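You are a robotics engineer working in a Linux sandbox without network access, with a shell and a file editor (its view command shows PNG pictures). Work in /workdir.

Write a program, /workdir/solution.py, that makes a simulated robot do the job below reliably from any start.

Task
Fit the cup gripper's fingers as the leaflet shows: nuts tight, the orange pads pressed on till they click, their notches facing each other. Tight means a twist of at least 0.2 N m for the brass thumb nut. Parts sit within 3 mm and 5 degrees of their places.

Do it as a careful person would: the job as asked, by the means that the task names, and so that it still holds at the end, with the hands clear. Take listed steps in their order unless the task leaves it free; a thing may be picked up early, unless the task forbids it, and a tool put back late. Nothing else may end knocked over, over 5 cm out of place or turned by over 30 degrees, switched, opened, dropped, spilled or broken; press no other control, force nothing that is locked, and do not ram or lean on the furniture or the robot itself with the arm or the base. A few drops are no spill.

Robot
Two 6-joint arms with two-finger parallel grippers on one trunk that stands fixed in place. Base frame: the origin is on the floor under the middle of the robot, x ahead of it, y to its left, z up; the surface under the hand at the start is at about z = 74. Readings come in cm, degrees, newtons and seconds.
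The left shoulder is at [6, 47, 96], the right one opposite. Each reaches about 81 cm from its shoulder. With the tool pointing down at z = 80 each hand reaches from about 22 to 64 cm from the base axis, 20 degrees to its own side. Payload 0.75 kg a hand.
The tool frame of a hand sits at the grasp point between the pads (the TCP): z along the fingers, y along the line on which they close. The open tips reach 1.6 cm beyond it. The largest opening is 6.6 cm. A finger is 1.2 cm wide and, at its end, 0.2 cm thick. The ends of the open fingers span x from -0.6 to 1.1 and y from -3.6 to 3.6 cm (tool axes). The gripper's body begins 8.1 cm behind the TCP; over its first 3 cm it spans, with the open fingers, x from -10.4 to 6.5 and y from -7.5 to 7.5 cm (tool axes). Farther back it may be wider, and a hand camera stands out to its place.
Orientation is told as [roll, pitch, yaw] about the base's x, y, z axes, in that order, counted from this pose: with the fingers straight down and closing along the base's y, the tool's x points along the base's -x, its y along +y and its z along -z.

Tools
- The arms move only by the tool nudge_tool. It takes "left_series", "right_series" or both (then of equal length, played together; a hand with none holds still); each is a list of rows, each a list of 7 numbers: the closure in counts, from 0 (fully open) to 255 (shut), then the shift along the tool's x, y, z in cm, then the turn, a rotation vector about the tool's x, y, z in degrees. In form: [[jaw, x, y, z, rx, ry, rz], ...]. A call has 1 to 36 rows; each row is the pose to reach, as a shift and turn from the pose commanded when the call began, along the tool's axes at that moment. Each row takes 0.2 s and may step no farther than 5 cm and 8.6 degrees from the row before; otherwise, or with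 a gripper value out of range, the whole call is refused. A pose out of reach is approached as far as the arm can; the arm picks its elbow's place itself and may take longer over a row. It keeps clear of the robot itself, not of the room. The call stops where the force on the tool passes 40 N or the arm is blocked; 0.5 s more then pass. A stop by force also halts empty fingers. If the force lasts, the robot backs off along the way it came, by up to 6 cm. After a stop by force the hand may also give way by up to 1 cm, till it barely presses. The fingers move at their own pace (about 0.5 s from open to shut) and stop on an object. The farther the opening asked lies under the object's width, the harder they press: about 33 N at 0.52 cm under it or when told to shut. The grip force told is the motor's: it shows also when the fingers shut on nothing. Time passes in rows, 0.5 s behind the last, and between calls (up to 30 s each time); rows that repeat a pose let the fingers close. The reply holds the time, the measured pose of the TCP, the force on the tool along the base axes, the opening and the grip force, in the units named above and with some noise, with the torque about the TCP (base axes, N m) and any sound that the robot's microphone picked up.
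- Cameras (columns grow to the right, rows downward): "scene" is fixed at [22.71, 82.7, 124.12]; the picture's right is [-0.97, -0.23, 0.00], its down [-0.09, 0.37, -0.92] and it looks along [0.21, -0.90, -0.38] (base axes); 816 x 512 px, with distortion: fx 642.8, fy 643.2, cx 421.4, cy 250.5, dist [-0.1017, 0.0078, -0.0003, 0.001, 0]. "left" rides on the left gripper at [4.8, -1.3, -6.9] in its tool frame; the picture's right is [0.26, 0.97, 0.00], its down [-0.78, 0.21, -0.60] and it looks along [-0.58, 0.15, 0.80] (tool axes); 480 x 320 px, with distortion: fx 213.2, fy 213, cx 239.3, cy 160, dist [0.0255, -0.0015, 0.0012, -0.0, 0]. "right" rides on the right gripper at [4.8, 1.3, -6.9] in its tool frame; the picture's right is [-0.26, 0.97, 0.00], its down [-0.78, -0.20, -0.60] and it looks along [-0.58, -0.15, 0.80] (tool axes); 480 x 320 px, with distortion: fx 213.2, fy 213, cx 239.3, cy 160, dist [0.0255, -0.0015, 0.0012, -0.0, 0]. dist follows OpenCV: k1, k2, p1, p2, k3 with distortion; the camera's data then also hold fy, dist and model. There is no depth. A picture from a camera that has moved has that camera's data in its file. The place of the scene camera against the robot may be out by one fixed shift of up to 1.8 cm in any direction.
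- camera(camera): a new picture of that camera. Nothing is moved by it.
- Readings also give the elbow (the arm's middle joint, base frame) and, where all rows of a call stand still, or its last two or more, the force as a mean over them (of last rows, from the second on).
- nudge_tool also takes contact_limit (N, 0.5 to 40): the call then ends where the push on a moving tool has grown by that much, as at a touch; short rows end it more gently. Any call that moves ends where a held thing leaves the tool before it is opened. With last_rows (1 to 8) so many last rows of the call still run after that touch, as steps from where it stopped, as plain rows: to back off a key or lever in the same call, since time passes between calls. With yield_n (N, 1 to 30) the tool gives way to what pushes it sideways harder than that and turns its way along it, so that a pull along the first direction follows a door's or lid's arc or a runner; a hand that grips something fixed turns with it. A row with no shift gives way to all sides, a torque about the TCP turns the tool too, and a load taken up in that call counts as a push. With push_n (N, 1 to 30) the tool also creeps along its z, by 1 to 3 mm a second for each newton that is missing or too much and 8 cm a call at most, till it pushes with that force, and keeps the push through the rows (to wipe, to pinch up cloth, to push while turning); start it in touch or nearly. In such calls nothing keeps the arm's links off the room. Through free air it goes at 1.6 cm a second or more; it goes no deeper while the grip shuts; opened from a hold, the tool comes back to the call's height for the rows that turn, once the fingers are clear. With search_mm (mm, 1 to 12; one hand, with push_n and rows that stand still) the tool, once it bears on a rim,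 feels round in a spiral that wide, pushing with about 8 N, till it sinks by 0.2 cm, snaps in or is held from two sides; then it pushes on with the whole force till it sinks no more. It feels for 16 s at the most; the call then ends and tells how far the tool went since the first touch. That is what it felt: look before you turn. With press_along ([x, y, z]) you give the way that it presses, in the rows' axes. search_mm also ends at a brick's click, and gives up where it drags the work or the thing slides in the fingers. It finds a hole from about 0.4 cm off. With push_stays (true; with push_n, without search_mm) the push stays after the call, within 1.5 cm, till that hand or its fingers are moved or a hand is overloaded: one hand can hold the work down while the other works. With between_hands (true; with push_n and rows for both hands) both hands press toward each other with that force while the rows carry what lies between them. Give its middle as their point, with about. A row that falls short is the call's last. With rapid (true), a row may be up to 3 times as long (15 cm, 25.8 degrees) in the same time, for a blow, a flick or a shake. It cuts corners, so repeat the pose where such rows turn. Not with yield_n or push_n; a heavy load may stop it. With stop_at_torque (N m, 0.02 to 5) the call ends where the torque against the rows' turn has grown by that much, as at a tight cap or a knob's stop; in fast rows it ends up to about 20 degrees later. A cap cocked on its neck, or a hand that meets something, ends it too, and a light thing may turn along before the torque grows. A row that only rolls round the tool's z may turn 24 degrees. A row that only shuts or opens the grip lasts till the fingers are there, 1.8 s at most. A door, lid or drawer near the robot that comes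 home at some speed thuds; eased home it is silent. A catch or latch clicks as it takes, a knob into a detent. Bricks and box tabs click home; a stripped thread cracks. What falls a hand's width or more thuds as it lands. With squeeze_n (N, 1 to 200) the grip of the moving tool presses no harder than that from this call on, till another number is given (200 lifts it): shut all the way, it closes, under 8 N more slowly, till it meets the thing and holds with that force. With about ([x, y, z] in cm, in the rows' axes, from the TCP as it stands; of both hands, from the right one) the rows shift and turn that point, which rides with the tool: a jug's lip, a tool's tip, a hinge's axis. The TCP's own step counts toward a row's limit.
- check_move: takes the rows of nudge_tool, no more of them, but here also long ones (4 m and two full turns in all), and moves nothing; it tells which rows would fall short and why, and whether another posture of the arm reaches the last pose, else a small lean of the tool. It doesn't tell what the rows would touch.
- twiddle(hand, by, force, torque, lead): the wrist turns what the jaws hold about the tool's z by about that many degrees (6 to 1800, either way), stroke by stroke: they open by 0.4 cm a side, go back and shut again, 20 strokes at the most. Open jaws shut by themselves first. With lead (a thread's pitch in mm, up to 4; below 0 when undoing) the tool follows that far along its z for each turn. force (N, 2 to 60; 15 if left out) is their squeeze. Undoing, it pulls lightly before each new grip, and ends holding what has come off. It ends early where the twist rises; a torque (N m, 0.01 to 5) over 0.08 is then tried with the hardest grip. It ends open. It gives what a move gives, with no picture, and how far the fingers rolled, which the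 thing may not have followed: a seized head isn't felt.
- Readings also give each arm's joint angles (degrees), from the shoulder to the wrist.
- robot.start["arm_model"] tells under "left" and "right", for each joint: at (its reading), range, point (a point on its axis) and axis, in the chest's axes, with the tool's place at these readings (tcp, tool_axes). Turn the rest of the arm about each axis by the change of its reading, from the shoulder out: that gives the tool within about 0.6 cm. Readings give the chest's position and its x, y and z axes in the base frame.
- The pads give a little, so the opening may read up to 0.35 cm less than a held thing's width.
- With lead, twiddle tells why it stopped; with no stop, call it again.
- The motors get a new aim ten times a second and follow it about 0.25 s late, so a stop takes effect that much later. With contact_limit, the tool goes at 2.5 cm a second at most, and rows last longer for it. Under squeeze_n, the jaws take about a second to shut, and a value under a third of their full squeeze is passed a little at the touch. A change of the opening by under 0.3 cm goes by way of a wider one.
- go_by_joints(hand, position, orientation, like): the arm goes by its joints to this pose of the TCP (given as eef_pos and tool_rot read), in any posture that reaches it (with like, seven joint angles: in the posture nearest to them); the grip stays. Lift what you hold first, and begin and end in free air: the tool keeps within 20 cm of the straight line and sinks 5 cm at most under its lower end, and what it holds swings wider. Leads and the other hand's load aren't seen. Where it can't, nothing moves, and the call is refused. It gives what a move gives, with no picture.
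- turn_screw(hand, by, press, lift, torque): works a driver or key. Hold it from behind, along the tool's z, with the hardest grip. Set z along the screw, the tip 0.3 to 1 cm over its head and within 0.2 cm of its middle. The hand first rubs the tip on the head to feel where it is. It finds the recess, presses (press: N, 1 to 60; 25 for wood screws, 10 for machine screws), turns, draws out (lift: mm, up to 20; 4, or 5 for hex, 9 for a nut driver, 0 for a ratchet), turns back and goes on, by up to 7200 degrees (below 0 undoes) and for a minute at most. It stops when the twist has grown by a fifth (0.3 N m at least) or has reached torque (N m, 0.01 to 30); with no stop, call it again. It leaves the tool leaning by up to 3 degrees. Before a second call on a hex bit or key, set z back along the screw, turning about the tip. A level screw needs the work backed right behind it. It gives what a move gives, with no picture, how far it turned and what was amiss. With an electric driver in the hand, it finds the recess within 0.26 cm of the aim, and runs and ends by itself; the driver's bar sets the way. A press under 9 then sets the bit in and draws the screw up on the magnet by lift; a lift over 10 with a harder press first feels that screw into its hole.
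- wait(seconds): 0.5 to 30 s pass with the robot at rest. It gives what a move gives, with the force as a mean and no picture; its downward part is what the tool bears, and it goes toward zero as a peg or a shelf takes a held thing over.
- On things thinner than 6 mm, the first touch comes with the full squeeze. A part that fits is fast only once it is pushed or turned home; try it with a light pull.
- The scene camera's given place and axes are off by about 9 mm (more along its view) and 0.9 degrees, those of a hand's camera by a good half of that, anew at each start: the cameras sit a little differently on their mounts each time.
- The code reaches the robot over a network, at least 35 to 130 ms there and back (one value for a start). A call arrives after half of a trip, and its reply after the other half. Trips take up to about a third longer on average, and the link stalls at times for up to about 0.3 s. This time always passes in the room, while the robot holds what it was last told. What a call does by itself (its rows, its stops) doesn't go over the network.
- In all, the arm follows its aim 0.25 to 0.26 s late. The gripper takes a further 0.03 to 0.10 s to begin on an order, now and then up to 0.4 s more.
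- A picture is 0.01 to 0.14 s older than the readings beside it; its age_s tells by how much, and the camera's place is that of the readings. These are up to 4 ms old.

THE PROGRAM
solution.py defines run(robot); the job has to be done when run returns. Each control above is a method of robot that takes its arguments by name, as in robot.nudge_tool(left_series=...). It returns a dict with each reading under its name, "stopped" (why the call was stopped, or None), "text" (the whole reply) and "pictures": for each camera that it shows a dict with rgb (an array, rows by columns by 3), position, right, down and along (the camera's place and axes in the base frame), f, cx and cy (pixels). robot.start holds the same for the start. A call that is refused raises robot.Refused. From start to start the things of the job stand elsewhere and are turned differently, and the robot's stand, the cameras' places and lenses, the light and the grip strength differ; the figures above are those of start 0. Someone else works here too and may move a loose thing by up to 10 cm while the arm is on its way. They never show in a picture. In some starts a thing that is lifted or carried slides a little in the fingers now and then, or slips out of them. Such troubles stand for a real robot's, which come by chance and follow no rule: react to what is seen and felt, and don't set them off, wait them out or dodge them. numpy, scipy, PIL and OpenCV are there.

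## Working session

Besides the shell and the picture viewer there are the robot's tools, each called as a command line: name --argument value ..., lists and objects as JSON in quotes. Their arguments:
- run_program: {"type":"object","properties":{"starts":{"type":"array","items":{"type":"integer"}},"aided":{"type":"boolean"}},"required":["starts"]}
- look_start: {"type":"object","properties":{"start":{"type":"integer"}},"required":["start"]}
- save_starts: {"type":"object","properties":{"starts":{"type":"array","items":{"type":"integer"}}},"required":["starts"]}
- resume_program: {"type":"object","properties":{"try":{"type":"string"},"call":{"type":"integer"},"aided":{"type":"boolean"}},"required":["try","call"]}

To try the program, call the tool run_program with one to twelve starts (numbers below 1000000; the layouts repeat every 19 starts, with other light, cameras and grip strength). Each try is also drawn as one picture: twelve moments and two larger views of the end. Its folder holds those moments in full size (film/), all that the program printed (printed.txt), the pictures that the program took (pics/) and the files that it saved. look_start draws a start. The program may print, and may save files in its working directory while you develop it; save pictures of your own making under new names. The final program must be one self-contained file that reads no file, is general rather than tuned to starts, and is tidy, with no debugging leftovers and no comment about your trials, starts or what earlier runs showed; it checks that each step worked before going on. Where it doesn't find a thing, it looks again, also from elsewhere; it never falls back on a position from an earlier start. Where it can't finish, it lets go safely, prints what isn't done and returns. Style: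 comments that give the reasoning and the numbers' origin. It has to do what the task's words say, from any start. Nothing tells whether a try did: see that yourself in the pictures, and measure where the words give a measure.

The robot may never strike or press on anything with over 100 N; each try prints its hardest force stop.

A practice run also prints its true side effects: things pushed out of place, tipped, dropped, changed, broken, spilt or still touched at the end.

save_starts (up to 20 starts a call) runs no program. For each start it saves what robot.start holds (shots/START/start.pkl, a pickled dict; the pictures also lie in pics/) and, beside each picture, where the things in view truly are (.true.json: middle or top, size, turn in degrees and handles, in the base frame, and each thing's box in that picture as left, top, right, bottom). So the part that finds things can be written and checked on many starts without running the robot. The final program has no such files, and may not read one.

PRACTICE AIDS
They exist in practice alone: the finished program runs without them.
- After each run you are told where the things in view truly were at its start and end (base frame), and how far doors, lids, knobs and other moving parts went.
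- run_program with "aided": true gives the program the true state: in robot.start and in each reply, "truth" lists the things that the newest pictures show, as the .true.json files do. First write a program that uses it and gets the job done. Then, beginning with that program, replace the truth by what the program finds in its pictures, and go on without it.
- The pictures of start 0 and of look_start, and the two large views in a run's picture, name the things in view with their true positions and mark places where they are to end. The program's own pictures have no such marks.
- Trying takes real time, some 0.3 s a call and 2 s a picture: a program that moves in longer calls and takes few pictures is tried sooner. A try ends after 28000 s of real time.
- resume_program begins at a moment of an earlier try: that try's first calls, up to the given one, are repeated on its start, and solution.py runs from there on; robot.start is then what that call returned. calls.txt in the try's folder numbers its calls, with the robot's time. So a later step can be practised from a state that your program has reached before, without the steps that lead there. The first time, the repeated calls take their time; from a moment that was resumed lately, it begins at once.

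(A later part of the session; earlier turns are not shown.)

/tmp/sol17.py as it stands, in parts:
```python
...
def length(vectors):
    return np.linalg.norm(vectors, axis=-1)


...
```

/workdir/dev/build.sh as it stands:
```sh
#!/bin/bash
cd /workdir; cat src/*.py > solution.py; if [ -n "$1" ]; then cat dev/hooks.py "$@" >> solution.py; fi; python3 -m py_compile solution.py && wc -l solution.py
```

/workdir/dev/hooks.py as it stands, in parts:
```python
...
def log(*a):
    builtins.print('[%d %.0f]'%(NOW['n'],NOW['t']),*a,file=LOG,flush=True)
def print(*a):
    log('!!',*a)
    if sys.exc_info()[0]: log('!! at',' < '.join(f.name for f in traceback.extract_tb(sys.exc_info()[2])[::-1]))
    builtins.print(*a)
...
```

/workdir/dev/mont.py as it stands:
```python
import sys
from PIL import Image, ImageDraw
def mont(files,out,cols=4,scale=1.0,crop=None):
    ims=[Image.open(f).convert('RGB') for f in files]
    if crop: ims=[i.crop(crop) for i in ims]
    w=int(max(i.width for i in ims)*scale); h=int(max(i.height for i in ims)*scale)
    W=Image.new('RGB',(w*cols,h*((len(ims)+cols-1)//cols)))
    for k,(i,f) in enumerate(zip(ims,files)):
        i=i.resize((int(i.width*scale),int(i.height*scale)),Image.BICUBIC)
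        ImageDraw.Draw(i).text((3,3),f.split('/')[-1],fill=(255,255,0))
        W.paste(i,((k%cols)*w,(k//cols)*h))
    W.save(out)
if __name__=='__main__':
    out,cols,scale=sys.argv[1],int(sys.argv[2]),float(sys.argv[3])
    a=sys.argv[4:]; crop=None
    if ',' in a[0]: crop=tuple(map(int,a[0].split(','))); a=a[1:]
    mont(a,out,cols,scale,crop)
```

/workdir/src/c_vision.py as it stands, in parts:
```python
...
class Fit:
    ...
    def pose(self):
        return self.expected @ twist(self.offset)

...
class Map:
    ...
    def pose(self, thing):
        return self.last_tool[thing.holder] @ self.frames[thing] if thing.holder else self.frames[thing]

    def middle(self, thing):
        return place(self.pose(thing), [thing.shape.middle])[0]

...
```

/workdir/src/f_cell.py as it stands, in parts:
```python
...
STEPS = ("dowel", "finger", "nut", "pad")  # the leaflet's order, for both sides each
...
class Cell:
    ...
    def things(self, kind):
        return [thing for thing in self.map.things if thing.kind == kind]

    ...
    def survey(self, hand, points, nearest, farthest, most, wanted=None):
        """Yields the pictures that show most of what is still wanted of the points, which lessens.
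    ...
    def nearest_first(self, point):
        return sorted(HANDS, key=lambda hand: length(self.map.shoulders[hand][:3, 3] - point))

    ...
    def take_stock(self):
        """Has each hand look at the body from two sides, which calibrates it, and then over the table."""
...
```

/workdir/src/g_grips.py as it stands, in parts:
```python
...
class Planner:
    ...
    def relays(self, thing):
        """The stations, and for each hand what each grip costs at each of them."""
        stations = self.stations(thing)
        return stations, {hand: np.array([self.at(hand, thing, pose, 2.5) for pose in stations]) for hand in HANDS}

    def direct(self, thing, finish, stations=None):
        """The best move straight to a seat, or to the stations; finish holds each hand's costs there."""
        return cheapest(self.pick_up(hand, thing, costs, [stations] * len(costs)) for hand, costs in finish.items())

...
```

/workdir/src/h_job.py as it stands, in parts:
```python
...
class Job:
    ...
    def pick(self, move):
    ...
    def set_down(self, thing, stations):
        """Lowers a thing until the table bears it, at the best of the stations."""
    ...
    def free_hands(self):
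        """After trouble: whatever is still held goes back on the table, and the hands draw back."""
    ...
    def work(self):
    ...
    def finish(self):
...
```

```bash
cd /workdir/runs; for s in 7 11 15; do echo "--- $s"; grep -E "\] (= (pick|find|found|confirm|inspect)|!!|real)" 024_start$s/log.txt | cut -c1-200; done
```

```text
--- 7
[31 55] = pick right dowel  [40.1   2.03 76.2 ] [0. 0. 0.] TRUE [40.3, 1.8, 76.2] -86.0 0 cost 1.7 pinch [0.  0.  3.6] 1.2 lean 30 skew 0 station None
[60 116] = pick left dowel  [50.23 15.26 76.18] [ 0.2 -0.1 -0. ] TRUE [50.6, 14.7, 76.2] 152.0 0 cost 0.7 pinch [0.  0.  3.6] 1.2 lean 15 skew 0 station None
[90 159] = pick left finger  [64.71  8.07 78.  ] [ 0.  0. 92.] TRUE [64.9, 7.4, 78.0] 91.0 0 cost -0.4 pinch [-4.1   0.32  7.44] 0.78 lean 40 skew 14 station [32.28  0.5  74.  ]
[102 217] !! Trying again, since stopped in row 18 (left hand): the held thing left the tool; the commanded pose is now the measured one
[102 217] !! at drive < travel < go < set_down < g < advance < g < work
[102 217] = find finger
[139 288] = found finger  [45.05  4.21 77.98] [ 0.   0.  86.9] TRUE [45.3, 3.7, 78.0] 86.0 0
[139 288] = pick left finger  [45.05  4.21 77.98] [ 0.   0.  86.9] TRUE [45.3, 3.7, 78.0] 86.0 0 cost 7.2 pinch [-4.17  0.    5.3 ] 1.4 lean 15 skew 0 station [33.89 12.5  74.  ]
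[162 354] = find finger
[179 393] = confirm True finger  [57.65 16.53 77.96] [  -0.1    0.1 -163.6] TRUE [57.9, 16.0, 78.0] -164.0 0
[179 393] = found finger  [34.12 12.53 78.  ] [   0.1    0.1 -180. ] TRUE [34.4, 12.1, 78.0] 180.0 0
[179 393] = found finger  [57.65 16.53 77.96] [  -0.1    0.1 -163.6] TRUE [57.9, 16.0, 78.0] -164.0 0
[179 393] = pick left finger  [57.65 16.53 77.96] [  -0.1    0.1 -163.6] TRUE [57.9, 16.0, 78.0] -164.0 0 cost 3.9 pinch [-4.17  0.    5.3 ] 1.4 lean 45 skew 0 station None
[193 418] = confirm False pad  [61.1  18.51 75.48] [  -0.3    0.2 -167.4] TRUE [61.2, 21.4, 75.5] -138.0 0
[193 418] !! Trying again, since something may have been moved
[193 418] !! at watch < pick < g < advance < g < work
[193 418] = find pad
[209 453] = confirm True pad  [60.88 22.1  75.57] [   0.1    0.1 -138. ] TRUE [61.2, 21.4, 75.5] -138.0 0
[209 453] = found pad  [ 33.37 -18.59  75.48] [-0.2  0.   2.8] TRUE [33.4, -19.0, 75.5] 2.0 0
[209 453] = found pad  [60.88 22.1  75.57] [   0.1    0.1 -138. ] TRUE [61.2, 21.4, 75.5] -138.0 0
[209 453] = pick left finger  [57.63 16.55 77.97] [   0.    -0.  -163.8] TRUE [57.9, 16.0, 78.0] -164.0 0 cost 3.9 pinch [-4.17  0.    5.3 ] 1.4 lean 45 skew 0 station None
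[239 500] = pick left finger  [34.11 12.54 78.01] [  0.1   0.1 180. ] TRUE [34.4, 12.1, 78.0] 180.0 0 cost 2.0 pinch [-4.17  0.    5.3 ] 1.4 lean 22 skew 0 station None
[268 544] = pick right nut  [47.77 -7.96 74.78] [-0.6 -0.1  0. ] cost 1.8 pinch [0.  0.  1.1] 2.66 lean 22 skew 0 station None
[461 936] = pick left nut  [39.49 -8.51 74.77] [-0.2  0.2 -0. ] TRUE [39.6, -8.9, 74.8] 178.0 0 cost 2.4 pinch [0.  0.  1.1] 2.66 lean 23 skew 0 station None
[627 1262] = pick left pad  [60.97 22.04 75.53] [   0.4    0.7 -138.1] TRUE [61.1, 21.9, 75.5] -144.0 0 cost -1.2 pinch [0.02 1.37 2.47] 3.0 lean 45 skew 0 station [32.73  0.5  74.  ]
[634 1315] = confirm True pad  [60.75 22.62 75.54] [   0.5    0.7 -141.2] TRUE [61.1, 21.9, 75.5] -144.0 0
[653 1354] = pick right pad  [ 33.36 -18.6   75.48] [-0.3 -0.1  2.6] TRUE [33.4, -19.0, 75.5] 2.0 0 cost 7.4 pinch [0.3 0.  1.8] 3.4 lean 15 skew 0 station [40.63 -3.6  74.  ]
[675 1387] = pick left pad  [40.6  -3.42 75.49] [ -0.  -0. -89.] TRUE [40.8, -3.6, 75.5] -90.0 0 cost 4.0 pinch [0.3 0.  1.8] 3.4 lean 45 skew 0 station None
[700 1421] = pick left pad  [33.82  6.01 75.5 ] [ -0.1   0.1 150.1] TRUE [34.1, 5.6, 75.5] 150.0 0 cost 3.9 pinch [0.3 0.  1.8] 3.4 lean 30 skew 0 station None
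[729 1463] !! Done: dowels and fingers seated, nuts tightened, pads clicked on.
[729 1463] real 1602 s cpu 399 s
--- 11
[29 56] = pick right dowel  [59.88 -6.32 76.2 ] [0. 0. 0.] TRUE [59.4, -6.8, 76.2] -112.0 0 cost 5.6 pinch [0.  0.  3.6] 1.2 lean 30 skew 0 station None
[56 115] = pick right dowel  [28.83 15.98 76.2 ] [0. 0. 0.] TRUE [28.5, 15.5, 76.2] 170.0 0 cost 2.0 pinch [0.  0.  3.6] 1.2 lean 22 skew 0 station None
[83 150] = pick right finger  [ 34.47 -18.03  78.  ] [0.  0.  1.5] TRUE [34.1, -18.6, 78.0] 2.0 0 cost 0.6 pinch [-4.17  0.    5.3 ] 1.4 lean 15 skew 0 station None
[113 192] = pick right finger  [34.72  1.39 77.94] [  0.2  -0.3 -56.4] TRUE [34.4, 0.8, 78.0] -56.0 0 cost 0.4 pinch [-4.17  0.    5.3 ] 1.4 lean 8 skew 0 station None
[144 227] = pick right nut  [ 55.13 -26.9   74.83] [-0.1 -0.1 -0. ] TRUE [54.8, -27.4, 74.8] -143.0 0 cost 2.0 pinch [0.  0.  1.1] 2.66 lean 22 skew 0 station None
[355 670] = pick right nut  [ 37.21 -27.    74.73] [-0.1 -0.   0. ] TRUE [36.8, -27.5, 74.8] 99.0 0 cost 0.6 pinch [0.  0.  1.1] 2.66 lean 0 skew 0 station None
[369 704] = confirm False nut  [ 37.16 -27.08  74.72] [-0.1  0.  -0. ]
[369 704] !! Trying again, since something may have been moved
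[369 704] !! at watch < pick < g < advance < g < work
[369 704] = find nut
[386 740] = confirm True nut  [ 33.26 -36.21  74.76] [-0. -0.  0.] TRUE [32.9, -36.7, 74.8] 96.0 0
[386 740] = found nut  [50.65 -0.53 86.01] [-0.  0. 15.] TRUE [50.3, -1.0, 86.0] 133.0 0
[386 740] = found nut  [ 33.26 -36.21  74.76] [-0. -0.  0.] TRUE [32.9, -36.7, 74.8] 96.0 0
[386 740] = pick right nut  [ 33.26 -36.21  74.76] [-0. -0.  0.] TRUE [32.9, -36.7, 74.8] 96.0 0 cost 0.7 pinch [0.  0.  1.1] 2.66 lean 7 skew 0 station None
[518 936] = pick left pad  [46.43 21.39 75.38] [ 0.  -0.3  4.3] TRUE [46.0, 20.8, 75.5] 4.0 0 cost 4.2 pinch [0.3 0.  1.8] 3.4 lean 0 skew 0 station [28.88  0.15 74.  ]
[540 977] = pick right pad  [28.91  0.12 75.48] [  0.    0.  119.7] TRUE [28.6, -0.4, 75.5] 119.0 0 cost 0.9 pinch [0.3 0.  1.8] 3.4 lean 22 skew 0 station None
[566 1012] = pick right pad  [ 30.58 -28.42  75.47] [-0.2 -0.1 90.7] TRUE [30.2, -28.9, 75.5] 91.0 0 cost 0.3 pinch [0.3 0.  1.8] 3.4 lean 7 skew 0 station None
[594 1052] !! Done: dowels and fingers seated, nuts tightened, pads clicked on.
[594 1052] real 1246 s cpu 202 s
--- 15
[29 53] = pick left dowel  [31.19 23.99 76.2 ] [0. 0. 0.] TRUE [30.8, 23.6, 76.2] -49.0 0 cost 0.8 pinch [0.  0.  3.6] 1.2 lean 22 skew 0 station None
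[73 144] = pick right dowel  [45.52 -4.83 76.8 ] [-0.1 -0.1  0. ] TRUE [45.4, -5.1, 77.0] -5.0 0 cost 0.9 pinch [0.  0.  3.6] 1.2 lean 15 skew 0 station None
[102 197] = pick left finger  [38.8   8.16 78.  ] [ -0.6   0.2 -68.9] TRUE [38.6, 7.9, 78.0] -69.0 0 cost 2.0 pinch [-4.17  0.    5.3 ] 1.4 lean 31 skew 0 station None
[136 249] = pick right finger  [35.57 -6.44 77.96] [-0.4 -0.4 59.2] TRUE [35.5, -6.7, 78.0] 59.0 0 cost 1.1 pinch [-4.17  0.    5.3 ] 3.2 lean 22 skew 0 station None
[179 314] = pick right nut  [ 46.63 -14.89  74.8 ] [-0.1 -0.1  0. ] TRUE [46.5, -15.1, 74.8] 98.0 0 cost 5.1 pinch [0.  0.  1.1] 2.66 lean 45 skew 0 station None
[359 589] = pick right nut  [ 45.07 -21.25  74.8 ] [-0.4 -0.   0. ] TRUE [44.9, -21.4, 74.8] -149.0 0 cost 0.7 pinch [0.  0.  1.1] 2.66 lean 8 skew 0 station None
[373 618] = confirm False nut  [ 45.05 -21.28  74.8 ] [-0.4 -0.   0. ]
[373 618] !! Trying again, since something may have been moved
[373 618] !! at watch < pick < g < advance < g < work
[373 618] = find nut
[390 651] = confirm True nut  [ 42.49 -15.41  74.79] [ 0. -0. -0.] TRUE [42.3, -15.5, 74.8] -151.0 0
[390 651] = found nut  [50.48  9.24 85.97] [   0.3   -0.9 -150. ] TRUE [50.3, 9.0, 86.0] 25.0 0
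[390 651] = found nut  [ 42.49 -15.41  74.79] [ 0. -0. -0.] TRUE [42.3, -15.5, 74.8] -151.0 0
[390 651] = pick right nut  [ 42.49 -15.41  74.79] [ 0. -0. -0.] TRUE [42.3, -15.5, 74.8] -151.0 0 cost 1.1 pinch [0.  0.  1.1] 2.66 lean 15 skew 0 station None
[524 840] = pick right pad  [ 28.45 -26.07  75.51] [  -0.3   -0.3 -133.3] TRUE [28.4, -26.2, 75.5] -133.0 0 cost 2.0 pinch [0.3 0.  1.8] 3.4 lean 38 skew 0 station None
[550 872] = pick left pad  [52.47 27.64 75.32] [   0.3    0.4 -134.8] TRUE [52.2, 27.4, 75.5] -134.0 0 cost 4.7 pinch [0.3 0.  1.8] 3.4 lean 0 skew 0 station [28.15  0.7  74.  ]
[570 913] = pick right pad  [28.43  0.64 75.51] [  0.    0.  -30.1] TRUE [28.3, 0.4, 75.5] -30.0 0 cost 1.4 pinch [0.3 0.  1.8] 3.4 lean 23 skew 0 station None
[597 951] !! Done: dowels and fingers seated, nuts tightened, pads clicked on.
[597 951] real 1191 s cpu 209 s
```

```bash
cd /workdir/runs; awk '{n=substr($1,2)+0} (n>=96 && n<=195)' 024_start7/log.txt | grep -vE "nudge" | cut -c1-220; awk '{n=substr($1,2)+0} (n>=96 && n<=104)' 024_start7/log.txt | grep nudge | cut -c1-250
```

```text
[97 203]   pic l bo:120/0.37/1.2/0.9 bo:131/0.41/11.9/1.9 FI:174/0.93/9.2/1.0
[101 210]   pic l bo:64/0.38/1.0/0.3 FI:189/0.85/10.9/1.5
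[101 210]     held finger left [64.1   8.16 81.12] [ 0.7  6.9 85. ] TRUE [64.4, 7.5, 81.0] 85.0 7 in hand [-1.17 -4.35  3.41] [ 0.62  0.07 -0.78]
[101 210] = set_down finger
[102 217] !! Trying again, since stopped in row 18 (left hand): the held thing left the tool; the commanded pose is now the measured one
[102 217] !! at drive < travel < go < set_down < g < advance < g < work
[102 217] == advance finger cpu 149
[102 217] = find finger
[105 220]   pic l bo:378/0.82/2.4/1.1 pa:51/0.26/0.2/0.1
[107 222]   pic l bo:222/0.90/0.6/0.9 pa:59/0.38/0.2/0.4
[109 224]   pic l bo:348/0.75/1.0/1.3 pa:8/0.20/0.3/0.2
[111 226]   pic l bo:339/0.31/0.8/1.3 bo:329/0.82/9.5/2.3
[115 238]   pic r bo:291/0.86/0.8/2.2 pa:19/0.36/0.1/0.2
[117 240]   pic r bo:389/0.93/0.7/1.3 pa:14/0.11/0.1/0.2
[117 240]   search finger 0.18 [49.41  4.84 76.2 ]
[120 257]   pic l bo:300/0.40/0.8/1.2 bo:295/0.88/8.7/1.6 pa:50/0.43/0.2/0.6
[122 261]   pic l bo:182/0.86/1.3/1.3 pa:53/0.40/0.2/0.5
[124 265]   pic l bo:265/0.77/0.8/0.5 pa:38/0.49/0.1/0.1
[126 267]   pic l bo:77/0.87/1.0/0.7
[128 269]   pic l bo:150/0.79/0.6/2.7
[130 272]   pic l bo:323/0.85/1.1/1.2
[133 281]   pic r bo:201/0.90/0.6/1.4
[135 283]   pic r bo:274/0.86/0.5/1.1
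[137 285]   pic r bo:193/0.79/0.5/1.2
[139 288]   pic r bo:310/0.81/0.6/1.2
[139 288]   search finger 0.20 [ 27.   -32.11  74.  ]
[139 288] = found finger  [45.05  4.21 77.98] [ 0.   0.  86.9] TRUE [45.3, 3.7, 78.0] 86.0 0
[139 288] = pick left finger  [45.05  4.21 77.98] [ 0.   0.  86.9] TRUE [45.3, 3.7, 78.0] 86.0 0 cost 7.2 pinch [-4.17  0.    5.3 ] 1.4 lean 15 skew 0 station [33.89 12.5  74.  ]
[143 327]   pic l bo:97/0.60/1.7/0.8 FI:242/0.82/1.8/0.7 FI:240/0.85/8.0/0.7
[146 331]   pic l bo:115/0.65/0.6/1.1 FI:267/0.81/0.5/3.2 FI:268/0.87/8.6/0.3
[148 334]   pic l bo:114/0.69/0.8/0.6 FI:312/0.84/0.6/1.2
[150 335]   pic l bo:106/0.73/0.5/0.3 FI:304/0.84/0.4/1.1
[154 339]   pic l bo:131/0.87/0.7/1.5 FI:300/0.80/2.1/2.0 FI:300/0.80/8.5/0.7
[154 339]     held finger left [44.63  4.56 82.86] [ 0.8 -0.8 86.8] TRUE [44.9, 4.0, 82.9] 86.0 1 in hand [-0.14 -4.14  2.08] [ 0.26  0.   -0.97]
[154 339] = set_down finger
[156 344]   pic l bo:147/0.48/1.3/0.7 bo:154/0.57/16.1/0.9 FI:301/0.85/4.3/0.7
[156 344]     held finger left [33.98 11.78 82.71] [ -0.1  -0.1 179.7] TRUE [34.4, 11.3, 82.7] 179.0 0 in hand [-0.14 -4.14  2.08] [ 0.25  0.   -0.97]
[162 354]   pic l bo:159/0.70/8.9/1.3 FI:227/0.81/4.3/1.1 FI:227/0.81/8.5/1.0
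[162 354] = set finger  [34.04 12.39 77.99] [  -0.     0.1 -179.7] TRUE [34.4, 12.1, 78.0] 180.0 0
[162 354] == advance finger cpu 214
[162 354] = find finger
[165 359]   pic l bo:391/0.84/1.2/1.4 FI:130/0.87/0.4/1.5 pa:13/0.39/0.2/0.4
[167 361]   pic l bo:392/0.84/0.6/1.2 FI:147/0.70/0.3/1.8 FI:147/0.70/4.6/0.4 pa:40/0.35/0.1/0.1 do:16/0.44/0.2/0.1
[169 363]   pic l bo:405/0.88/0.6/1.3 FI:127/0.77/0.2/0.5 FI:126/0.77/3.8/0.3 pa:30/0.13/0.1/0.2 do:12/0.42/0.2/0.1
[171 367]   pic l bo:304/0.84/0.9/2.1 FI:58/0.97/0.3/1.0 pa:66/0.25/0.2/0.1
[174 377]   pic r bo:431/0.87/0.6/1.8 FI:106/0.82/0.3/2.6 FI:102/0.82/4.9/0.8
[174 377]   search finger 0.24 [58.58 16.18 74.  ]
[177 391]   pic l bo:280/0.78/1.1/2.8 pa:45/0.27/0.2/0.2
[179 393]   pic l bo:334/0.80/0.9/0.9 pa:42/0.20/0.2/0.2
[179 393] = confirm True finger  [57.65 16.53 77.96] [  -0.1    0.1 -163.6] TRUE [57.9, 16.0, 78.0] -164.0 0
[179 393] = found finger  [34.12 12.53 78.  ] [   0.1    0.1 -180. ] TRUE [34.4, 12.1, 78.0] 180.0 0
[179 393] = found finger  [57.65 16.53 77.96] [  -0.1    0.1 -163.6] TRUE [57.9, 16.0, 78.0] -164.0 0
[179 393] = pick left finger  [57.65 16.53 77.96] [  -0.1    0.1 -163.6] TRUE [57.9, 16.0, 78.0] -164.0 0 cost 3.9 pinch [-4.17  0.    5.3 ] 1.4 lean 45 skew 0 station None
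[182 400]   pic l bo:326/0.75/1.4/1.4 FI:162/0.80/1.7/0.7 FI:162/0.81/7.8/0.6 pa:59/0.16/0.2/0.1
[184 403]   pic l bo:319/0.71/0.6/1.0 FI:170/0.87/0.3/1.1 pa:70/0.14/0.2/0.2
[189 413]   pic l bo:161/0.77/1.2/1.4 FI:159/0.90/0.3/2.2 pa:55/0.12/0.2/0.2
[191 416]   pic l bo:159/0.83/0.6/0.9 FI:111/0.93/0.2/0.9 pa:58/0.15/0.2/0.0
[193 418]   pic l bo:338/0.84/0.5/1.5 FI:155/0.95/0.2/0.7 pa:51/0.20/0.2/0.1
[193 418] = confirm False pad  [61.1  18.51 75.48] [  -0.3    0.2 -167.4] TRUE [61.2, 21.4, 75.5] -138.0 0
[193 418] !! Trying again, since something may have been moved
[193 418] !! at watch < pick < g < advance < g < work
[193 418] == advance finger cpu 227
[193 418] = find pad
[195 420]   pic l bo:389/0.82/0.5/1.2 FI:151/0.89/0.1/0.4
[96 203]    nudge l 5  [63.07, 1.8, 82.78] F [-6.9, 7.0, 1.2] M [-0.01, 0.0, 0.02] w 2.78
[98 207]    nudge l 2  [63.09, 1.82, 82.46] F [-1.5, 0.3, 0.1] M [0.02, 0.02, 0.06] w 1.38
[99 209]    nudge l 3  [63.06, 1.97, 84.06] F [1.2, -1.7, -4.8] M [-0.07, -0.01, -0.07] w 1.33
[100 210]    nudge l 3  [62.03, 2.56, 86.1] F [9.8, -8.1, -3.5] M [0.05, 0.05, -0.02] w 1.33
[102 217]    nudge l 24  [52.85, 13.85, 88.25] F [-5.4, 3.7, -0.2] M [-0.04, 0.08, 0.05] w 0.0 stopped in row 18 (left hand): the held thing left the tool; the commanded pose is now the measured one
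[103 219]    nudge l 5  [51.06, 22.63, 96.13] F [6.3, -3.3, 1.0] M [0.01, -0.02, 0.05] w 0.0
[104 220]    nudge l 2  [50.94, 22.65, 96.2] F [4.1, -1.8, -0.8] M [-0.01, -0.04, 0.04] w 6.59
```

```bash
cd /workdir/runs; ls 024_start7 | tr '\n' ' ' | cut -c1-1500; python3 - <<'E'
import pickle
R=pickle.load(open('/workdir/runs/024_start7/rec.pkl','rb'))
last=None
for i,(n,kw,o) in enumerate(R[:640]):
    for t in o.get('truth') or []:
        if t['name']=='finger pad' and t['centre'][0]>55:
            c=(tuple(t['centre']),t['yaw'])
            if c!=last: print(i+1,n,c); last=c
E
```

```text
calls.txt dump.pkl film film.png fit_000_scene.jpg fit_003_left.jpg fit_005_left.jpg fit_007_left.jpg fit_009_left.jpg fit_011_left.jpg fit_013_left.jpg fit_015_left.jpg fit_017_left.jpg fit_021_right.jpg fit_023_right.jpg fit_025_right.jpg fit_027_right.jpg fit_029_right.jpg fit_031_right.jpg fit_034_right.jpg fit_036_right.jpg fit_038_right.jpg fit_042_right.jpg fit_044_right.jpg fit_046_right.jpg fit_048_right.jpg fit_050_right.jpg fit_052_right.jpg fit_056_right.jpg fit_060_right.jpg fit_065_left.jpg fit_067_left.jpg fit_069_left.jpg fit_073_left.jpg fit_075_left.jpg fit_077_left.jpg fit_079_left.jpg fit_081_left.jpg fit_083_left.jpg fit_086_left.jpg fit_090_left.jpg fit_093_left.jpg fit_095_left.jpg fit_097_left.jpg fit_101_left.jpg fit_105_left.jpg fit_107_left.jpg fit_109_left.jpg fit_111_left.jpg fit_115_right.jpg fit_117_right.jpg fit_120_left.jpg fit_122_left.jpg fit_124_left.jpg fit_126_left.jpg fit_128_left.jpg fit_130_left.jpg fit_133_right.jpg fit_135_right.jpg fit_137_right.jpg fit_139_right.jpg fit_143_left.jpg fit_146_left.jpg fit_148_left.jpg fit_150_left.jpg fit_154_left.jpg fit_156_left.jpg fit_162_left.jpg fit_165_left.jpg fit_167_left.jpg fit_169_left.jpg fit_171_left.jpg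 fit_174_right.jpg fit_177_left.jpg fit_179_left.jpg fit_182_left.jpg fit_184_left.jpg fit_189_left.jpg fit_191_left.jpg fit_193_left.jpg fit_195_left.jpg fit_197_left.jpg fit_199_left.jpg fit_201_left.jpg fit_204_right.jpg fit_207_left.jpg fit_209_left.jpg fit_213_left.jpg fit_215_left.
1 nudge_tool ((61.4, 17.9, 75.5), -168.0)
102 nudge_tool ((61.2, 21.4, 75.5), -138.0)
220 nudge_tool ((61.1, 21.9, 75.5), -144.0)
```

```bash
cd /workdir/runs/024_start7; python3 ../../dev/mont.py /tmp/m.png 3 0.6 fit_105_left.jpg fit_107_left.jpg fit_109_left.jpg fit_111_left.jpg fit_115_right.jpg fit_117_right.jpg fit_120_left.jpg fit_122_left.jpg fit_124_left.jpg
```

```text
(no output)
```

View /tmp/m.png

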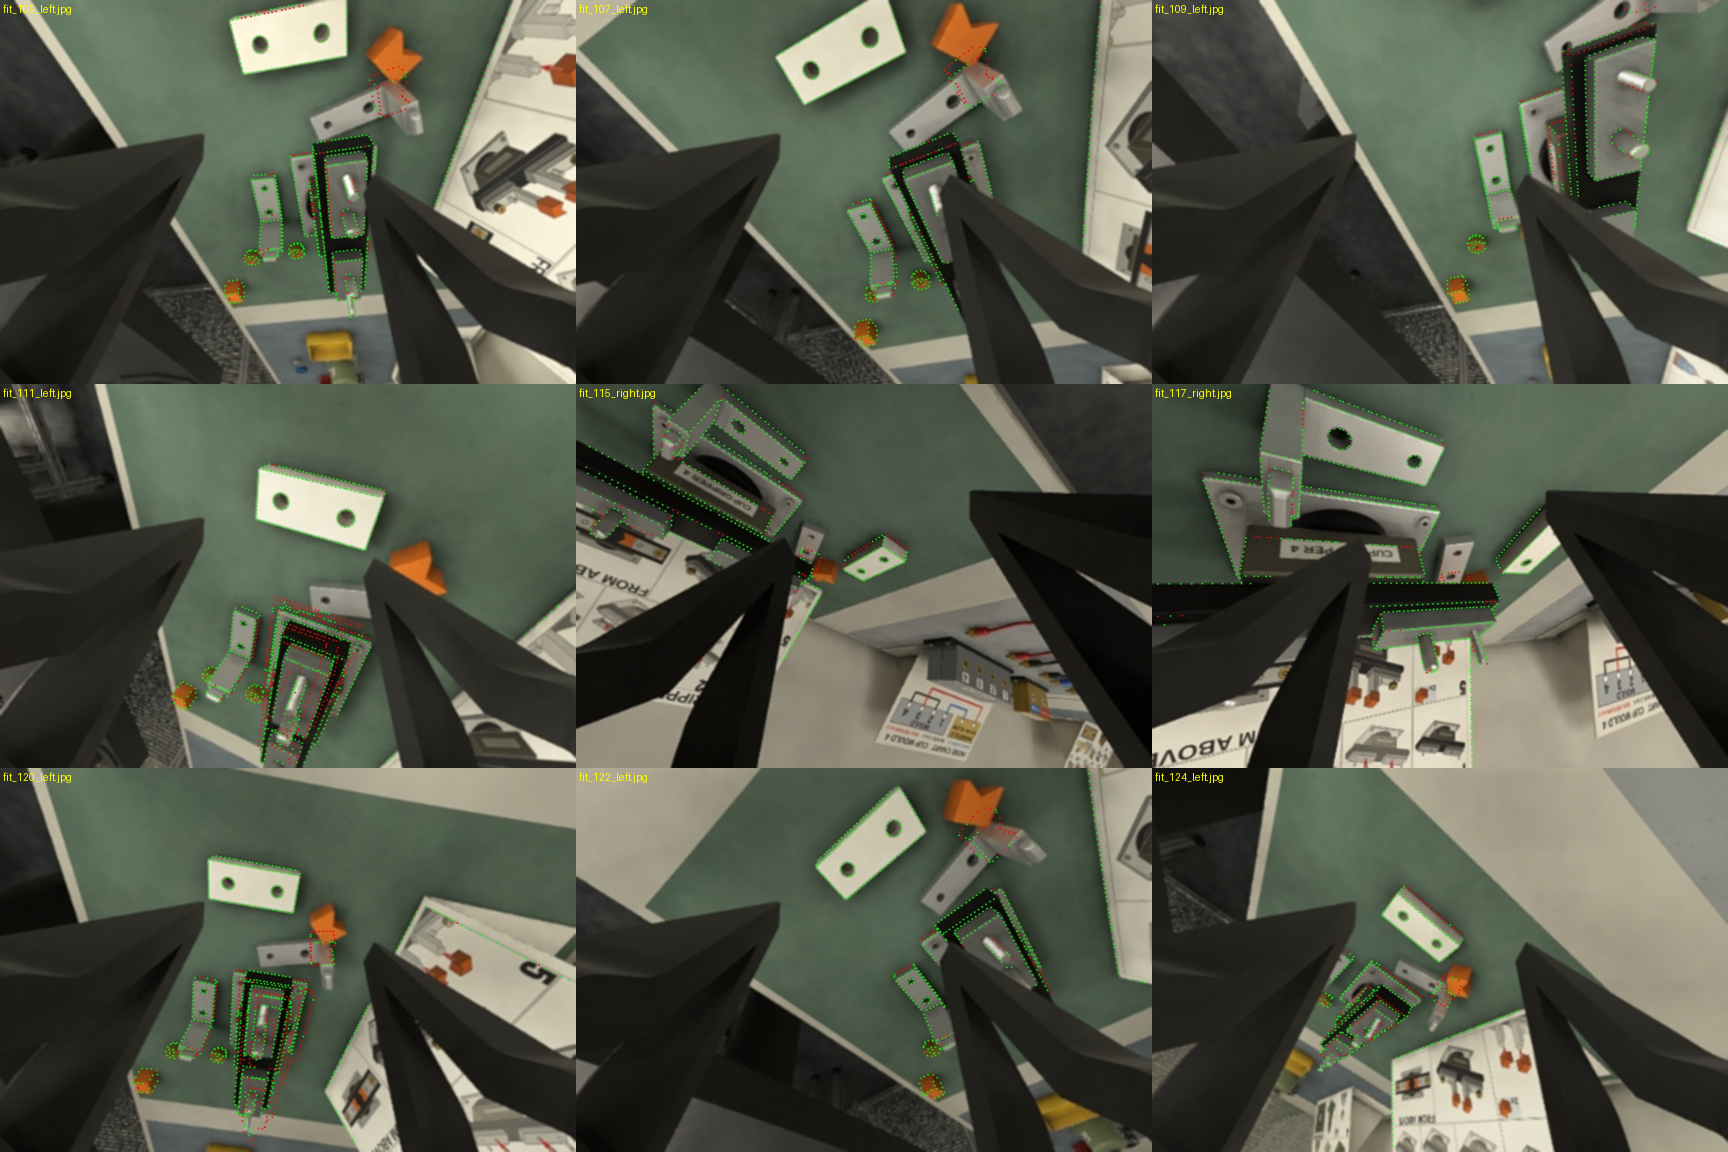

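```bash
cd /workdir; cat > dev/x9.py <<'E'
# lay parts on other faces, save close pictures, then do the job without tightening
SHOTS=[]
def lay(job,thing,face):
    pl=job.planner; keep=globals()['rests']; F=keep(thing.kind)[face]
    globals()['rests']=lambda k:[F]
    try:
        st,there=pl.relays(thing)
    finally: globals()['rests']=keep
    mv=pl.direct(thing,{h:c.min(0) for h,c in there.items()},st)
    log('= lay',thing.kind,face,'cost',mv.cost)
    if not np.isfinite(mv.cost): return False
    job.pick(mv); job.set_down(thing,st); c=job.cell; mid=job.map.middle(thing)
    for p in c.survey(c.nearest_first(mid)[0],mid[None],15,24,4):
        SHOTS.append(dict(kind=thing.kind,face=face,pic=NOW['pic'],camera=p.camera,pose=p.pose,thing=job.map.pose(thing),parts=[(NOW['opening'],p.robot_parts[0][1])],
             others=[(o.kind,job.map.pose(o)) for o in job.map.things if o is not thing],truth=NOW['truth'],sight=thing.sight,n=NOW['n']))
    pickle.dump(SHOTS,open('shots.pkl','wb')); return True
PLANS=[[('pad',0,[1,5]),('nut',0,[1,2]),('finger',0,[1])],
       [('pad',0,[3,5]),('pad',1,[4]),('finger',0,[3]),('nut',0,[1])],
       [('pad',0,[2]),('pad',1,[3]),('finger',0,[2]),('finger',1,[4]),('nut',0,[1,2])]]
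def _run(robot):
    job=Job(robot); job.cell.take_stock(); Cell.take_stock=lambda c:None; Job.tighten=lambda j,n:None
    x=job.map.middle(job.cell.body); plan=PLANS[int(round(x[0]/5))%3]
    order={k:sorted(job.cell.things(k),key=lambda t:length(job.map.middle(t)-(32,0,75))) for k in STEPS}
    for kind,i,faces in plan:
        for f in faces:
            try:
                if not lay(job,order[kind][i],f): break
            except Trouble as t:
                print('lay:',t); job.free_hands(); break
    try: job.work()
    except Trouble as t: print('Giving up',t)
    job.finish()
E
dev/build.sh dev/x9.py
```

```text
2020 solution.py
```

run_program --starts '[2,15,8]' --aided true

```text
start 2: the program ran to its end; ended at 498 s after 293 calls; force stops 0; side effects: none; picture: runs/025_start2/film.png
truly, at the start (base frame, cm): steel dowel middle [36.4, -5.5, 76.2], turned 74.0 degrees; gripper finger middle [31.0, -27.3, 78.0], turned -179.0 degrees; steel dowel middle [37.6, 6.4, 74.6], turned -96.0 degrees; gripper finger middle [50.2, -20.3, 78.0], turned -49.0 degrees; brass thumb nut middle [30.7, -4.7, 74.8], turned 110.0 degrees; finger pad middle [38.2, -15.9, 75.5], turned -131.0 degrees; brass thumb nut middle [23.7, -6.7, 74.8], turned 66.0 degrees; finger pad middle [32.2, 15.2, 75.5], turned 101.0 degrees; dowel block middle [41.8, 19.5, 75.1], turned -90.0 degrees; leaflet middle [69.0, -9.2, 87.3], turned -89.0 degrees
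truly, at the end (base frame, cm): steel dowel middle [45.3, -8.2, 84.6], turned 74.0 degrees; gripper finger middle [45.3, 5.8, 88.0], turned 90.0 degrees; steel dowel middle [45.3, 4.2, 84.6], turned 57.0 degrees; gripper finger middle [45.3, -9.7, 88.0], turned -90.0 degrees; brass thumb nut middle [45.3, 9.0, 86.7], turned -29.0 degrees; finger pad middle [45.2, -5.1, 92.1], turned -89.0 degrees; brass thumb nut middle [45.3, -13.0, 86.7], turned -56.0 degrees; finger pad middle [45.3, 1.2, 92.1], turned 90.0 degrees; red coupler middle [44.4, 51.5, 74.9], turned 0.0 degrees
Done: dowels and fingers seated, nuts tightened, pads clicked on.

start 15: the program ran to its end; ended at 1112 s after 584 calls; force stops 1, the hardest at 40 N; side effects: gp pad1 is still touched; picture: runs/025_start15/film.png
truly, at the start (base frame, cm): steel dowel middle [30.8, 23.6, 76.2], turned -49.0 degrees; gripper finger middle [35.5, -6.7, 78.0], turned 59.0 degrees; steel dowel middle [45.4, -5.1, 77.0], turned -5.0 degrees; gripper finger middle [38.6, 7.9, 78.0], turned -69.0 degrees; brass thumb nut middle [44.9, -21.4, 74.8], turned -149.0 degrees; finger pad middle [28.4, -26.2, 75.5], turned -133.0 degrees; brass thumb nut middle [46.5, -15.1, 74.8], turned 98.0 degrees; finger pad middle [52.2, 27.4, 75.5], turned -134.0 degrees; dowel block middle [46.8, 19.5, 75.1], turned -90.0 degrees; scrap tray middle [46.3, -58.0, 75.6], turned -90.0 degrees
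truly, at the end (base frame, cm): gripper finger middle [50.3, -9.7, 88.0], turned -92.0 degrees; steel dowel middle [50.3, -8.2, 84.6], turned 41.0 degrees; gripper finger middle [50.3, 5.8, 88.0], turned 91.0 degrees; brass thumb nut middle [50.3, 9.0, 86.7], turned 135.0 degrees; finger pad middle [50.4, 1.3, 92.1], turned 91.0 degrees; brass thumb nut middle [50.3, -13.0, 86.7], turned -138.0 degrees; finger pad middle [37.3, -46.1, 113.2], turned -76.0 degrees; red coupler middle [49.4, 51.5, 74.9], turned 0.0 degrees; scrap tray middle [46.3, -58.0, 75.6], turned -90.0 degrees
lay: stopped in row 7 (left hand): the force on the tool passed its limit at 40 N (the readings are from after the stop); the commanded pose is now the measured one
Trying again, since the finger is not where it was
Trying again, since stopped in row 24 (right hand): the held thing left the tool; the commanded pose is now the measured one
Trying again, since something may have been moved
Trying again, since stopped in row 3 (right hand): the held thing left the tool; the commanded pose is now the measured one
Trying again, since the pad doesn't go on
Trying again, since the pad can't be set down as it is held
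Trying again, since the pad can't be set down as it is held
Trying again, since the pad can't be set down as it is held
Trying again, since the pad can't be set down as it is held
Trying again, since the pad can't be set down as it is held
Trying again, since the pad can't be set down as it is held
Trying again, since the pad can't be set down as it is held
Trying again, since the pad can't be set down as it is held
Trying again, since the pad can't be set down as it is held
Trying again, since the pad can't be set down as it is held
Giving up the pad can't be set down as it is held
While clearing away: out of the right hand's reach
Not done: pad (right)

start 8: the program ran to its end; ended at 626 s after 381 calls; force stops 0; side effects: none; picture: runs/025_start8/film.png
truly, at the start (base frame, cm): steel dowel middle [42.3, -7.4, 76.2], turned 0.0 degrees; gripper finger middle [35.9, 19.6, 78.0], turned -61.0 degrees; steel dowel middle [66.4, 24.1, 76.2], turned 160.0 degrees; gripper finger middle [44.1, 7.2, 78.0], turned -101.0 degrees; brass thumb nut middle [48.4, -27.6, 74.8], turned 136.0 degrees; finger pad middle [54.8, -18.8, 75.5], turned -37.0 degrees; brass thumb nut middle [51.6, -12.4, 74.8], turned -158.0 degrees; finger pad middle [37.7, 2.9, 75.5], turned 109.0 degrees; dowel block middle [51.8, 24.5, 75.1], turned -90.0 degrees
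truly, at the end (base frame, cm): steel dowel middle [55.3, -3.2, 84.6], turned 34.0 degrees; gripper finger middle [55.3, 10.7, 88.0], turned 91.0 degrees; steel dowel middle [55.3, 9.2, 84.6], turned 148.0 degrees; gripper finger middle [55.4, -4.7, 88.0], turned -90.0 degrees; brass thumb nut middle [55.3, -8.0, 86.7], turned 16.0 degrees; finger pad middle [55.4, -0.1, 92.1], turned -90.0 degrees; brass thumb nut middle [55.3, 14.0, 86.7], turned 77.0 degrees; finger pad middle [55.4, 6.1, 92.1], turned 91.0 degrees; scrap tray middle [51.3, -53.0, 75.6], turned -90.0 degrees
Done: dowels and fingers seated, nuts tightened, pads clicked on.
```

```bash
cd /workdir/runs; for s in 2 8; do echo "--- $s"; grep -E "\] (= (lay|pick|set |find|found|confirm|inspect)|!!|real)" 025_start$s/log.txt | sed -E 's/ +/ /g; s/pinch \[[^]]*\]//; s/station .*//' | cut -c1-170; done
```

```text
--- 2
[31 51] = lay pad 1 cost inf
[31 51] = lay nut 1 cost 5.572474181267065
[31 51] = pick right nut [30.67 -4.65 74.8 ] [0. 0. 0.] TRUE [30.7, -4.7, 74.8] 110.0 0 cost 5.6  2.66 lean 45 skew 0 
[51 108] = set nut [28.5 5.34 75.34] [ -0. -90. 90.1] TRUE [28.3, 5.4, 75.4] 0.0 90
[61 132] = lay nut 2 cost inf
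[61 132] = lay finger 1 cost inf
[61 132] = pick left dowel [37.78 6.35 74.55] [-178.4 89.9 -4.7] TRUE [37.6, 6.4, 74.6] -96.0 90 cost 5.0  1.2 lean 30 skew 0 
[88 193] = pick right dowel [36.53 -5.59 76.16] [0.3 0.1 0. ] TRUE [36.4, -5.5, 76.2] 74.0 0 cost 0.1  1.2 lean 8 skew 0 
[116 237] = pick right finger [ 31.04 -27.37 78.02] [ 0.3 0.1 -179.5] TRUE [31.0, -27.3, 78.0] -179.0 0 cost 1.1  3.2 lean 30 skew 0 
[147 273] = pick right finger [ 50.27 -20.39 77.99] [ -0.3 0.1 -49.1] TRUE [50.2, -20.3, 78.0] -49.0 0 cost 0.7  3.2 lean 15 skew 0 
[177 314] = pick left nut [28.44 5.37 75.34] [179.7 -90. -89.7] TRUE [28.3, 5.4, 75.4] 0.0 90 cost 4.4  2.66 lean 30 skew 0 
[204 368] = pick right nut [23.79 -6.75 74.78] [0. 0.3 0. ] TRUE [23.7, -6.7, 74.8] 66.0 0 cost 1.1  2.66 lean 15 skew 0 
[231 410] = pick left pad [32.41 15.23 75.45] [ -0. -0.3 100.4] TRUE [32.2, 15.2, 75.5] 101.0 0 cost 1.6  3.4 lean 22 skew 0 
[238 428] = confirm True pad [32.41 15.27 75.46] [ -0.1 -0.4 100.3] TRUE [32.2, 15.2, 75.5] 101.0 0
[266 461] = confirm True pad [45.53 1.19 92.05] [-0.3 0.2 90.2] TRUE [45.3, 1.2, 92.1] 90.0 0
[266 461] = pick right pad [ 38.26 -15.96 75.47] [ -0.1 -0.2 -131. ] TRUE [38.2, -15.9, 75.5] -131.0 0 cost 2.1  3.4 lean 15 skew 0 
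[293 498] !! Done: dowels and fingers seated, nuts tightened, pads clicked on.
[293 498] real 560 s cpu 180 s
--- 8
[28 48] = lay pad 2 cost inf
[28 48] = lay pad 3 cost inf
[28 48] = lay finger 2 cost 3.391999313809337
[28 48] = pick left finger [44.54 7.28 78. ] [ 0. 0. -101.4] TRUE [44.1, 7.2, 78.0] -101.0 0 cost 3.4  1.4 lean 53 skew 0 
[50 116] = set finger [ 33.08 -12.67 75.6 ] [-90.2 -0. -0.4] TRUE [32.8, -12.8, 75.6] 0.0 90
[50 116] = lay finger 4 cost inf
[50 116] = lay nut 1 cost 6.27908497126932
[50 116] = pick right nut [ 51.85 -12.34 74.79] [-0.2 -0.1 0. ] TRUE [51.6, -12.4, 74.8] -158.0 0 cost 6.3  2.66 lean 45 skew 0 
[70 159] = set nut [33.7 -2.47 75.33] [ -0.1 -90. 119.9] TRUE [33.4, -2.4, 75.4] 30.0 90
[79 172] = lay nut 2 cost inf
[79 172] = pick right dowel [42.62 -7.37 76.19] [-0.1 -0. -0. ] TRUE [42.3, -7.4, 76.2] 0.0 0 cost 1.5  1.2 lean 30 skew 0 
[108 215] = pick left dowel [66.86 24.01 76.2 ] [ 0.1 -0. -0. ] TRUE [66.4, 24.1, 76.2] 160.0 0 cost 1.6  1.2 lean 23 skew 0 
[138 251] = pick left finger [ 33.02 -12.78 75.58] [-90.6 0.1 -0.3] TRUE [32.8, -12.8, 75.6] 0.0 90 cost 3.9  1.4 lean 31 skew 0 
[170 289] = pick left finger [36.27 19.77 77.98] [ 0.2 0.1 -61.4] TRUE [35.9, 19.6, 78.0] -61.0 0 cost 1.7  1.4 lean 37 skew 0 
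[220 361] = pick right nut [ 48.69 -27.59 74.8 ] [0. 0. 0.] TRUE [48.4, -27.6, 74.8] 136.0 0 cost 1.6  2.66 lean 23 skew 0 
[251 409] = pick right nut [33.63 -2.39 75.35] [ 0. -90. 119.5] TRUE [33.4, -2.4, 75.4] 30.0 90 cost 6.9  2.66 lean 7 skew 0 
[272 466] = set nut [33.63 -9.74 75.33] [179.8 90. -59.8] TRUE [33.5, -9.8, 75.4] -149.0 90
[272 466] = pick left nut [33.63 -9.74 75.33] [179.8 90. -59.8] TRUE [33.5, -9.8, 75.4] -149.0 90 cost 3.6  2.66 lean 30 skew 0 
[302 517] = pick right pad [ 54.99 -18.84 75.49] [ 0.1 -0.1 -37.3] TRUE [54.8, -18.8, 75.5] -37.0 0 cost 12.1  3.4 lean 0 skew 0 
[322 549] = set pad [33.54 -9.68 75.5 ] [ -0.1 0.2 -60. ] TRUE [33.3, -9.6, 75.5] -60.0 0
[322 549] = pick right pad [33.54 -9.68 75.5 ] [ -0.1 0.2 -60. ] TRUE [33.3, -9.6, 75.5] -60.0 0 cost 8.3  3.4 lean 53 skew 0 
[350 586] = pick left pad [37.99 2.98 75.48] [ 0.3 -0.2 108.4] TRUE [37.7, 2.9, 75.5] 109.0 0 cost 3.2  3.4 lean 37 skew 0 
[381 626] !! Done: dowels and fingers seated, nuts tightened, pads clicked on.
[381 626] real 657 s cpu 182 s
```

```bash
cd /workdir/runs; for s in 15; do echo "--- $s"; grep -E "\] (= (lay|pick|set |find|confirm|inspect|insert )|!!|real)" 025_start$s/log.txt | sed -E 's/ +/ /g; s/pinch \[[^]]*\]//; s/station .*//' | cut -c1-170 | head -75; done
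```

```text
--- 15
[29 53] = lay pad 3 cost 4.5205692475575905
[29 53] = pick right pad [ 28.54 -25.89 75.5 ] [ 0. 0. -133.5] TRUE [28.4, -26.2, 75.5] -133.0 0 cost 4.5  3.4 lean 45 skew 0 
[48 109] = set pad [ 28.63 -15.91 75.51] [158.8 89.9 128.8] TRUE [28.6, -16.2, 75.5] 150.0 90
[57 117] = lay pad 5 cost inf
[57 117] = lay pad 4 cost 6.0017737151015655
[57 117] = pick left pad [52.47 27.62 75.5 ] [ 0. 0. -134.2] TRUE [52.2, 27.4, 75.5] -134.0 0 cost 6.0  3.4 lean 45 skew 0 
[78 164] = set pad [28.73 -5.87 75.53] [-13.4 -90. -77.1] TRUE [28.7, -6.2, 75.5] -91.0 90
[83 180] = lay finger 3 cost 7.029194922477413
[83 180] = pick left finger [35.57 -6.38 78.02] [-0.2 0.1 59.1] TRUE [35.5, -6.7, 78.0] 59.0 0 cost 7.0  3.2 lean 38 skew 0 
[99 214] !! lay: stopped in row 7 (left hand): the force on the tool passed its limit at 40 N (the readings are from after the stop); the commanded pose is now the measur
[99 214] !! at drive < trace < straight < set_down < g < lay < _run
[108 231] = set finger [36.91 -1.7 78. ] [ 0.1 -0. 149.6] TRUE [36.8, -2.1, 78.0] 150.0 0
[109 233] = lay nut 1 cost 5.224686793927635
[109 233] = pick right nut [ 46.58 -14.8 74.76] [-0.2 0.1 -0. ] TRUE [46.5, -15.1, 74.8] 98.0 0 cost 5.2  2.66 lean 45 skew 0 
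[130 282] = set nut [ 36.02 -21.85 75.33] [179.8 90. 120.2] TRUE [35.9, -22.1, 75.4] 30.0 90
[139 290] = pick left dowel [31.09 23.85 76.16] [ 0. -0. 0.] TRUE [30.8, 23.6, 76.2] -49.0 0 cost 0.8  1.2 lean 22 skew 0 
[152 327] = insert dowel [50.5 4.45 82.4 ]
[171 346] = pick right dowel [45.51 -4.78 76.86] [-0.1 -0.1 0. ] TRUE [45.4, -5.1, 77.0] -5.0 0 cost 0.9  1.2 lean 15 skew 0 
[184 373] = insert dowel [50.42 -7.92 82.4 ]
[203 394] = pick left finger [38.71 8.24 77.97] [ 0.1 -0.4 -69.4] cost 1.9  1.4 lean 30 skew 0 
[214 417] = confirm False finger [38.72 8.23 77.97] [ 0.1 -0.4 -69.3]
[214 417] !! Trying again, since the finger is not where it was
[214 417] !! at sight < pick < g < advance < g < work
[214 417] = find finger
[231 455] = confirm True finger [31.81 10.45 78. ] [ -0. 0.1 -26.7] TRUE [31.7, 10.1, 78.0] -27.0 0
[231 455] = pick left finger [31.81 10.45 78. ] [ -0. 0.1 -26.7] TRUE [31.7, 10.1, 78.0] -27.0 0 cost 1.9  1.4 lean 38 skew 0 
[242 470] = insert finger [50.47 6.04 83.95]
[265 506] = pick right finger [36.92 -1.76 77.99] [ 0. -0.2 149.7] TRUE [36.8, -2.1, 78.0] 150.0 0 cost 1.4  3.2 lean 22 skew 0 
[281 529] = insert finger [50.43 -9.48 83.95]
[282 536] !! Trying again, since stopped in row 24 (right hand): the held thing left the tool; the commanded pose is now the measured one
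[282 536] !! at drive < travel < go < insert < g < advance < g < work
[282 536] = find finger
[329 652] = confirm True finger [31.07 -8.19 75.57] [-90.2 0.1 133.3] TRUE [31.0, -8.5, 75.6] 134.0 90
[329 652] = pick right finger [31.07 -8.19 75.57] [-90.2 0.1 133.3] TRUE [31.0, -8.5, 75.6] 134.0 90 cost 6.6  1.4 lean 8 skew 0 
[342 698] = confirm False pad [28.74 -5.85 75.5 ] [-123.5 -89.7 32.8] TRUE [26.8, -6.3, 75.5] 125.0 90
[342 698] !! Trying again, since something may have been moved
[342 698] !! at watch < pick < g < advance < g < work
[342 698] = find pad
[358 732] = confirm True pad [26.82 -5.9 75.5 ] [137.2 -89.8 -40.4] TRUE [26.8, -6.3, 75.5] 125.0 90
[358 732] = pick right finger [31.08 -8.16 75.55] [-90.2 0.2 133.3] TRUE [31.0, -8.5, 75.6] 134.0 90 cost 7.2  1.4 lean 15 skew 0 
[377 785] = set finger [29.29 1.68 75.59] [-90.1 -0.1 180. ] TRUE [29.3, 1.3, 75.6] -180.0 90
[378 787] = pick right finger [29.29 1.68 75.59] [-90.1 -0.1 180. ] TRUE [29.3, 1.3, 75.6] -180.0 90 cost 4.3  1.4 lean 45 skew 0 
[389 798] = insert finger [50.43 -9.49 83.95]
[407 817] = pick right nut [ 35.99 -21.81 75.35] [ 0. 89.7 -60.4] TRUE [35.9, -22.1, 75.4] 30.0 90 cost 4.3  2.66 lean 30 skew 0 
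[417 844] !! Trying again, since stopped in row 3 (right hand): the held thing left the tool; the commanded pose is now the measured one
[417 844] !! at drive < trace < straight < pick < g < advance < g < work
[417 844] = find nut
[435 880] = confirm True nut [ 34.74 -18.73 74.79] [-0. 0. -0.] TRUE [34.7, -19.0, 74.8] -79.0 0
[435 880] = pick right nut [ 44.97 -21.15 74.78] [-0.3 -0.3 0. ] TRUE [44.9, -21.4, 74.8] -149.0 0 cost 5.4  2.66 lean 45 skew 0 
[446 913] = insert nut [50.46 9.29 85.1 ]
[464 939] = pick right nut [ 34.74 -18.74 74.8 ] [-0.1 0. 0. ] TRUE [34.7, -19.0, 74.8] -79.0 0 cost 0.8  2.66 lean 7 skew 0 
[475 962] = insert nut [ 50.42 -12.71 85.1 ]
[488 975] = pick right pad [ 28.62 -15.9 75.52] [-159. 89.7 171.1] TRUE [28.6, -16.2, 75.5] 150.0 90 cost 3.6  3.4 lean 38 skew 0 
[499 990] = insert pad [50.59 1.45 90.53]
[518 1016] = pick right pad [26.83 -5.91 75.51] [150.3 -89.8 -53.3] TRUE [26.8, -6.3, 75.5] 125.0 90 cost 4.6  3.4 lean 30 skew 0 
[530 1031] = insert pad [50.48 -5. 90.52]
[573 1094] !! Trying again, since the pad doesn't go on
[573 1094] !! at insert < g < advance < g < work
[574 1096] !! Trying again, since the pad can't be set down as it is held
[574 1096] !! at best_pose < set_down < g < free_hands < work
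[575 1097] !! Trying again, since the pad can't be set down as it is held
[575 1097] !! at best_pose < set_down < g < free_hands < work
[576 1098] !! Trying again, since the pad can't be set down as it is held
[576 1098] !! at best_pose < set_down < g < free_hands < work
[577 1100] !! Trying again, since the pad can't be set down as it is held
[577 1100] !! at best_pose < set_down < g < free_hands < work
[578 1101] !! Trying again, since the pad can't be set down as it is held
[578 1101] !! at best_pose < set_down < g < free_hands < work
[579 1103] !! Trying again, since the pad can't be set down as it is held
[579 1103] !! at best_pose < set_down < g < free_hands < work
[580 1104] !! Trying again, since the pad can't be set down as it is held
[580 1104] !! at best_pose < set_down < g < free_hands < work
[581 1106] !! Trying again, since the pad can't be set down as it is held
[581 1106] !! at best_pose < set_down < g < free_hands < work
[582 1107] !! Trying again, since the pad can't be set down as it is held
```

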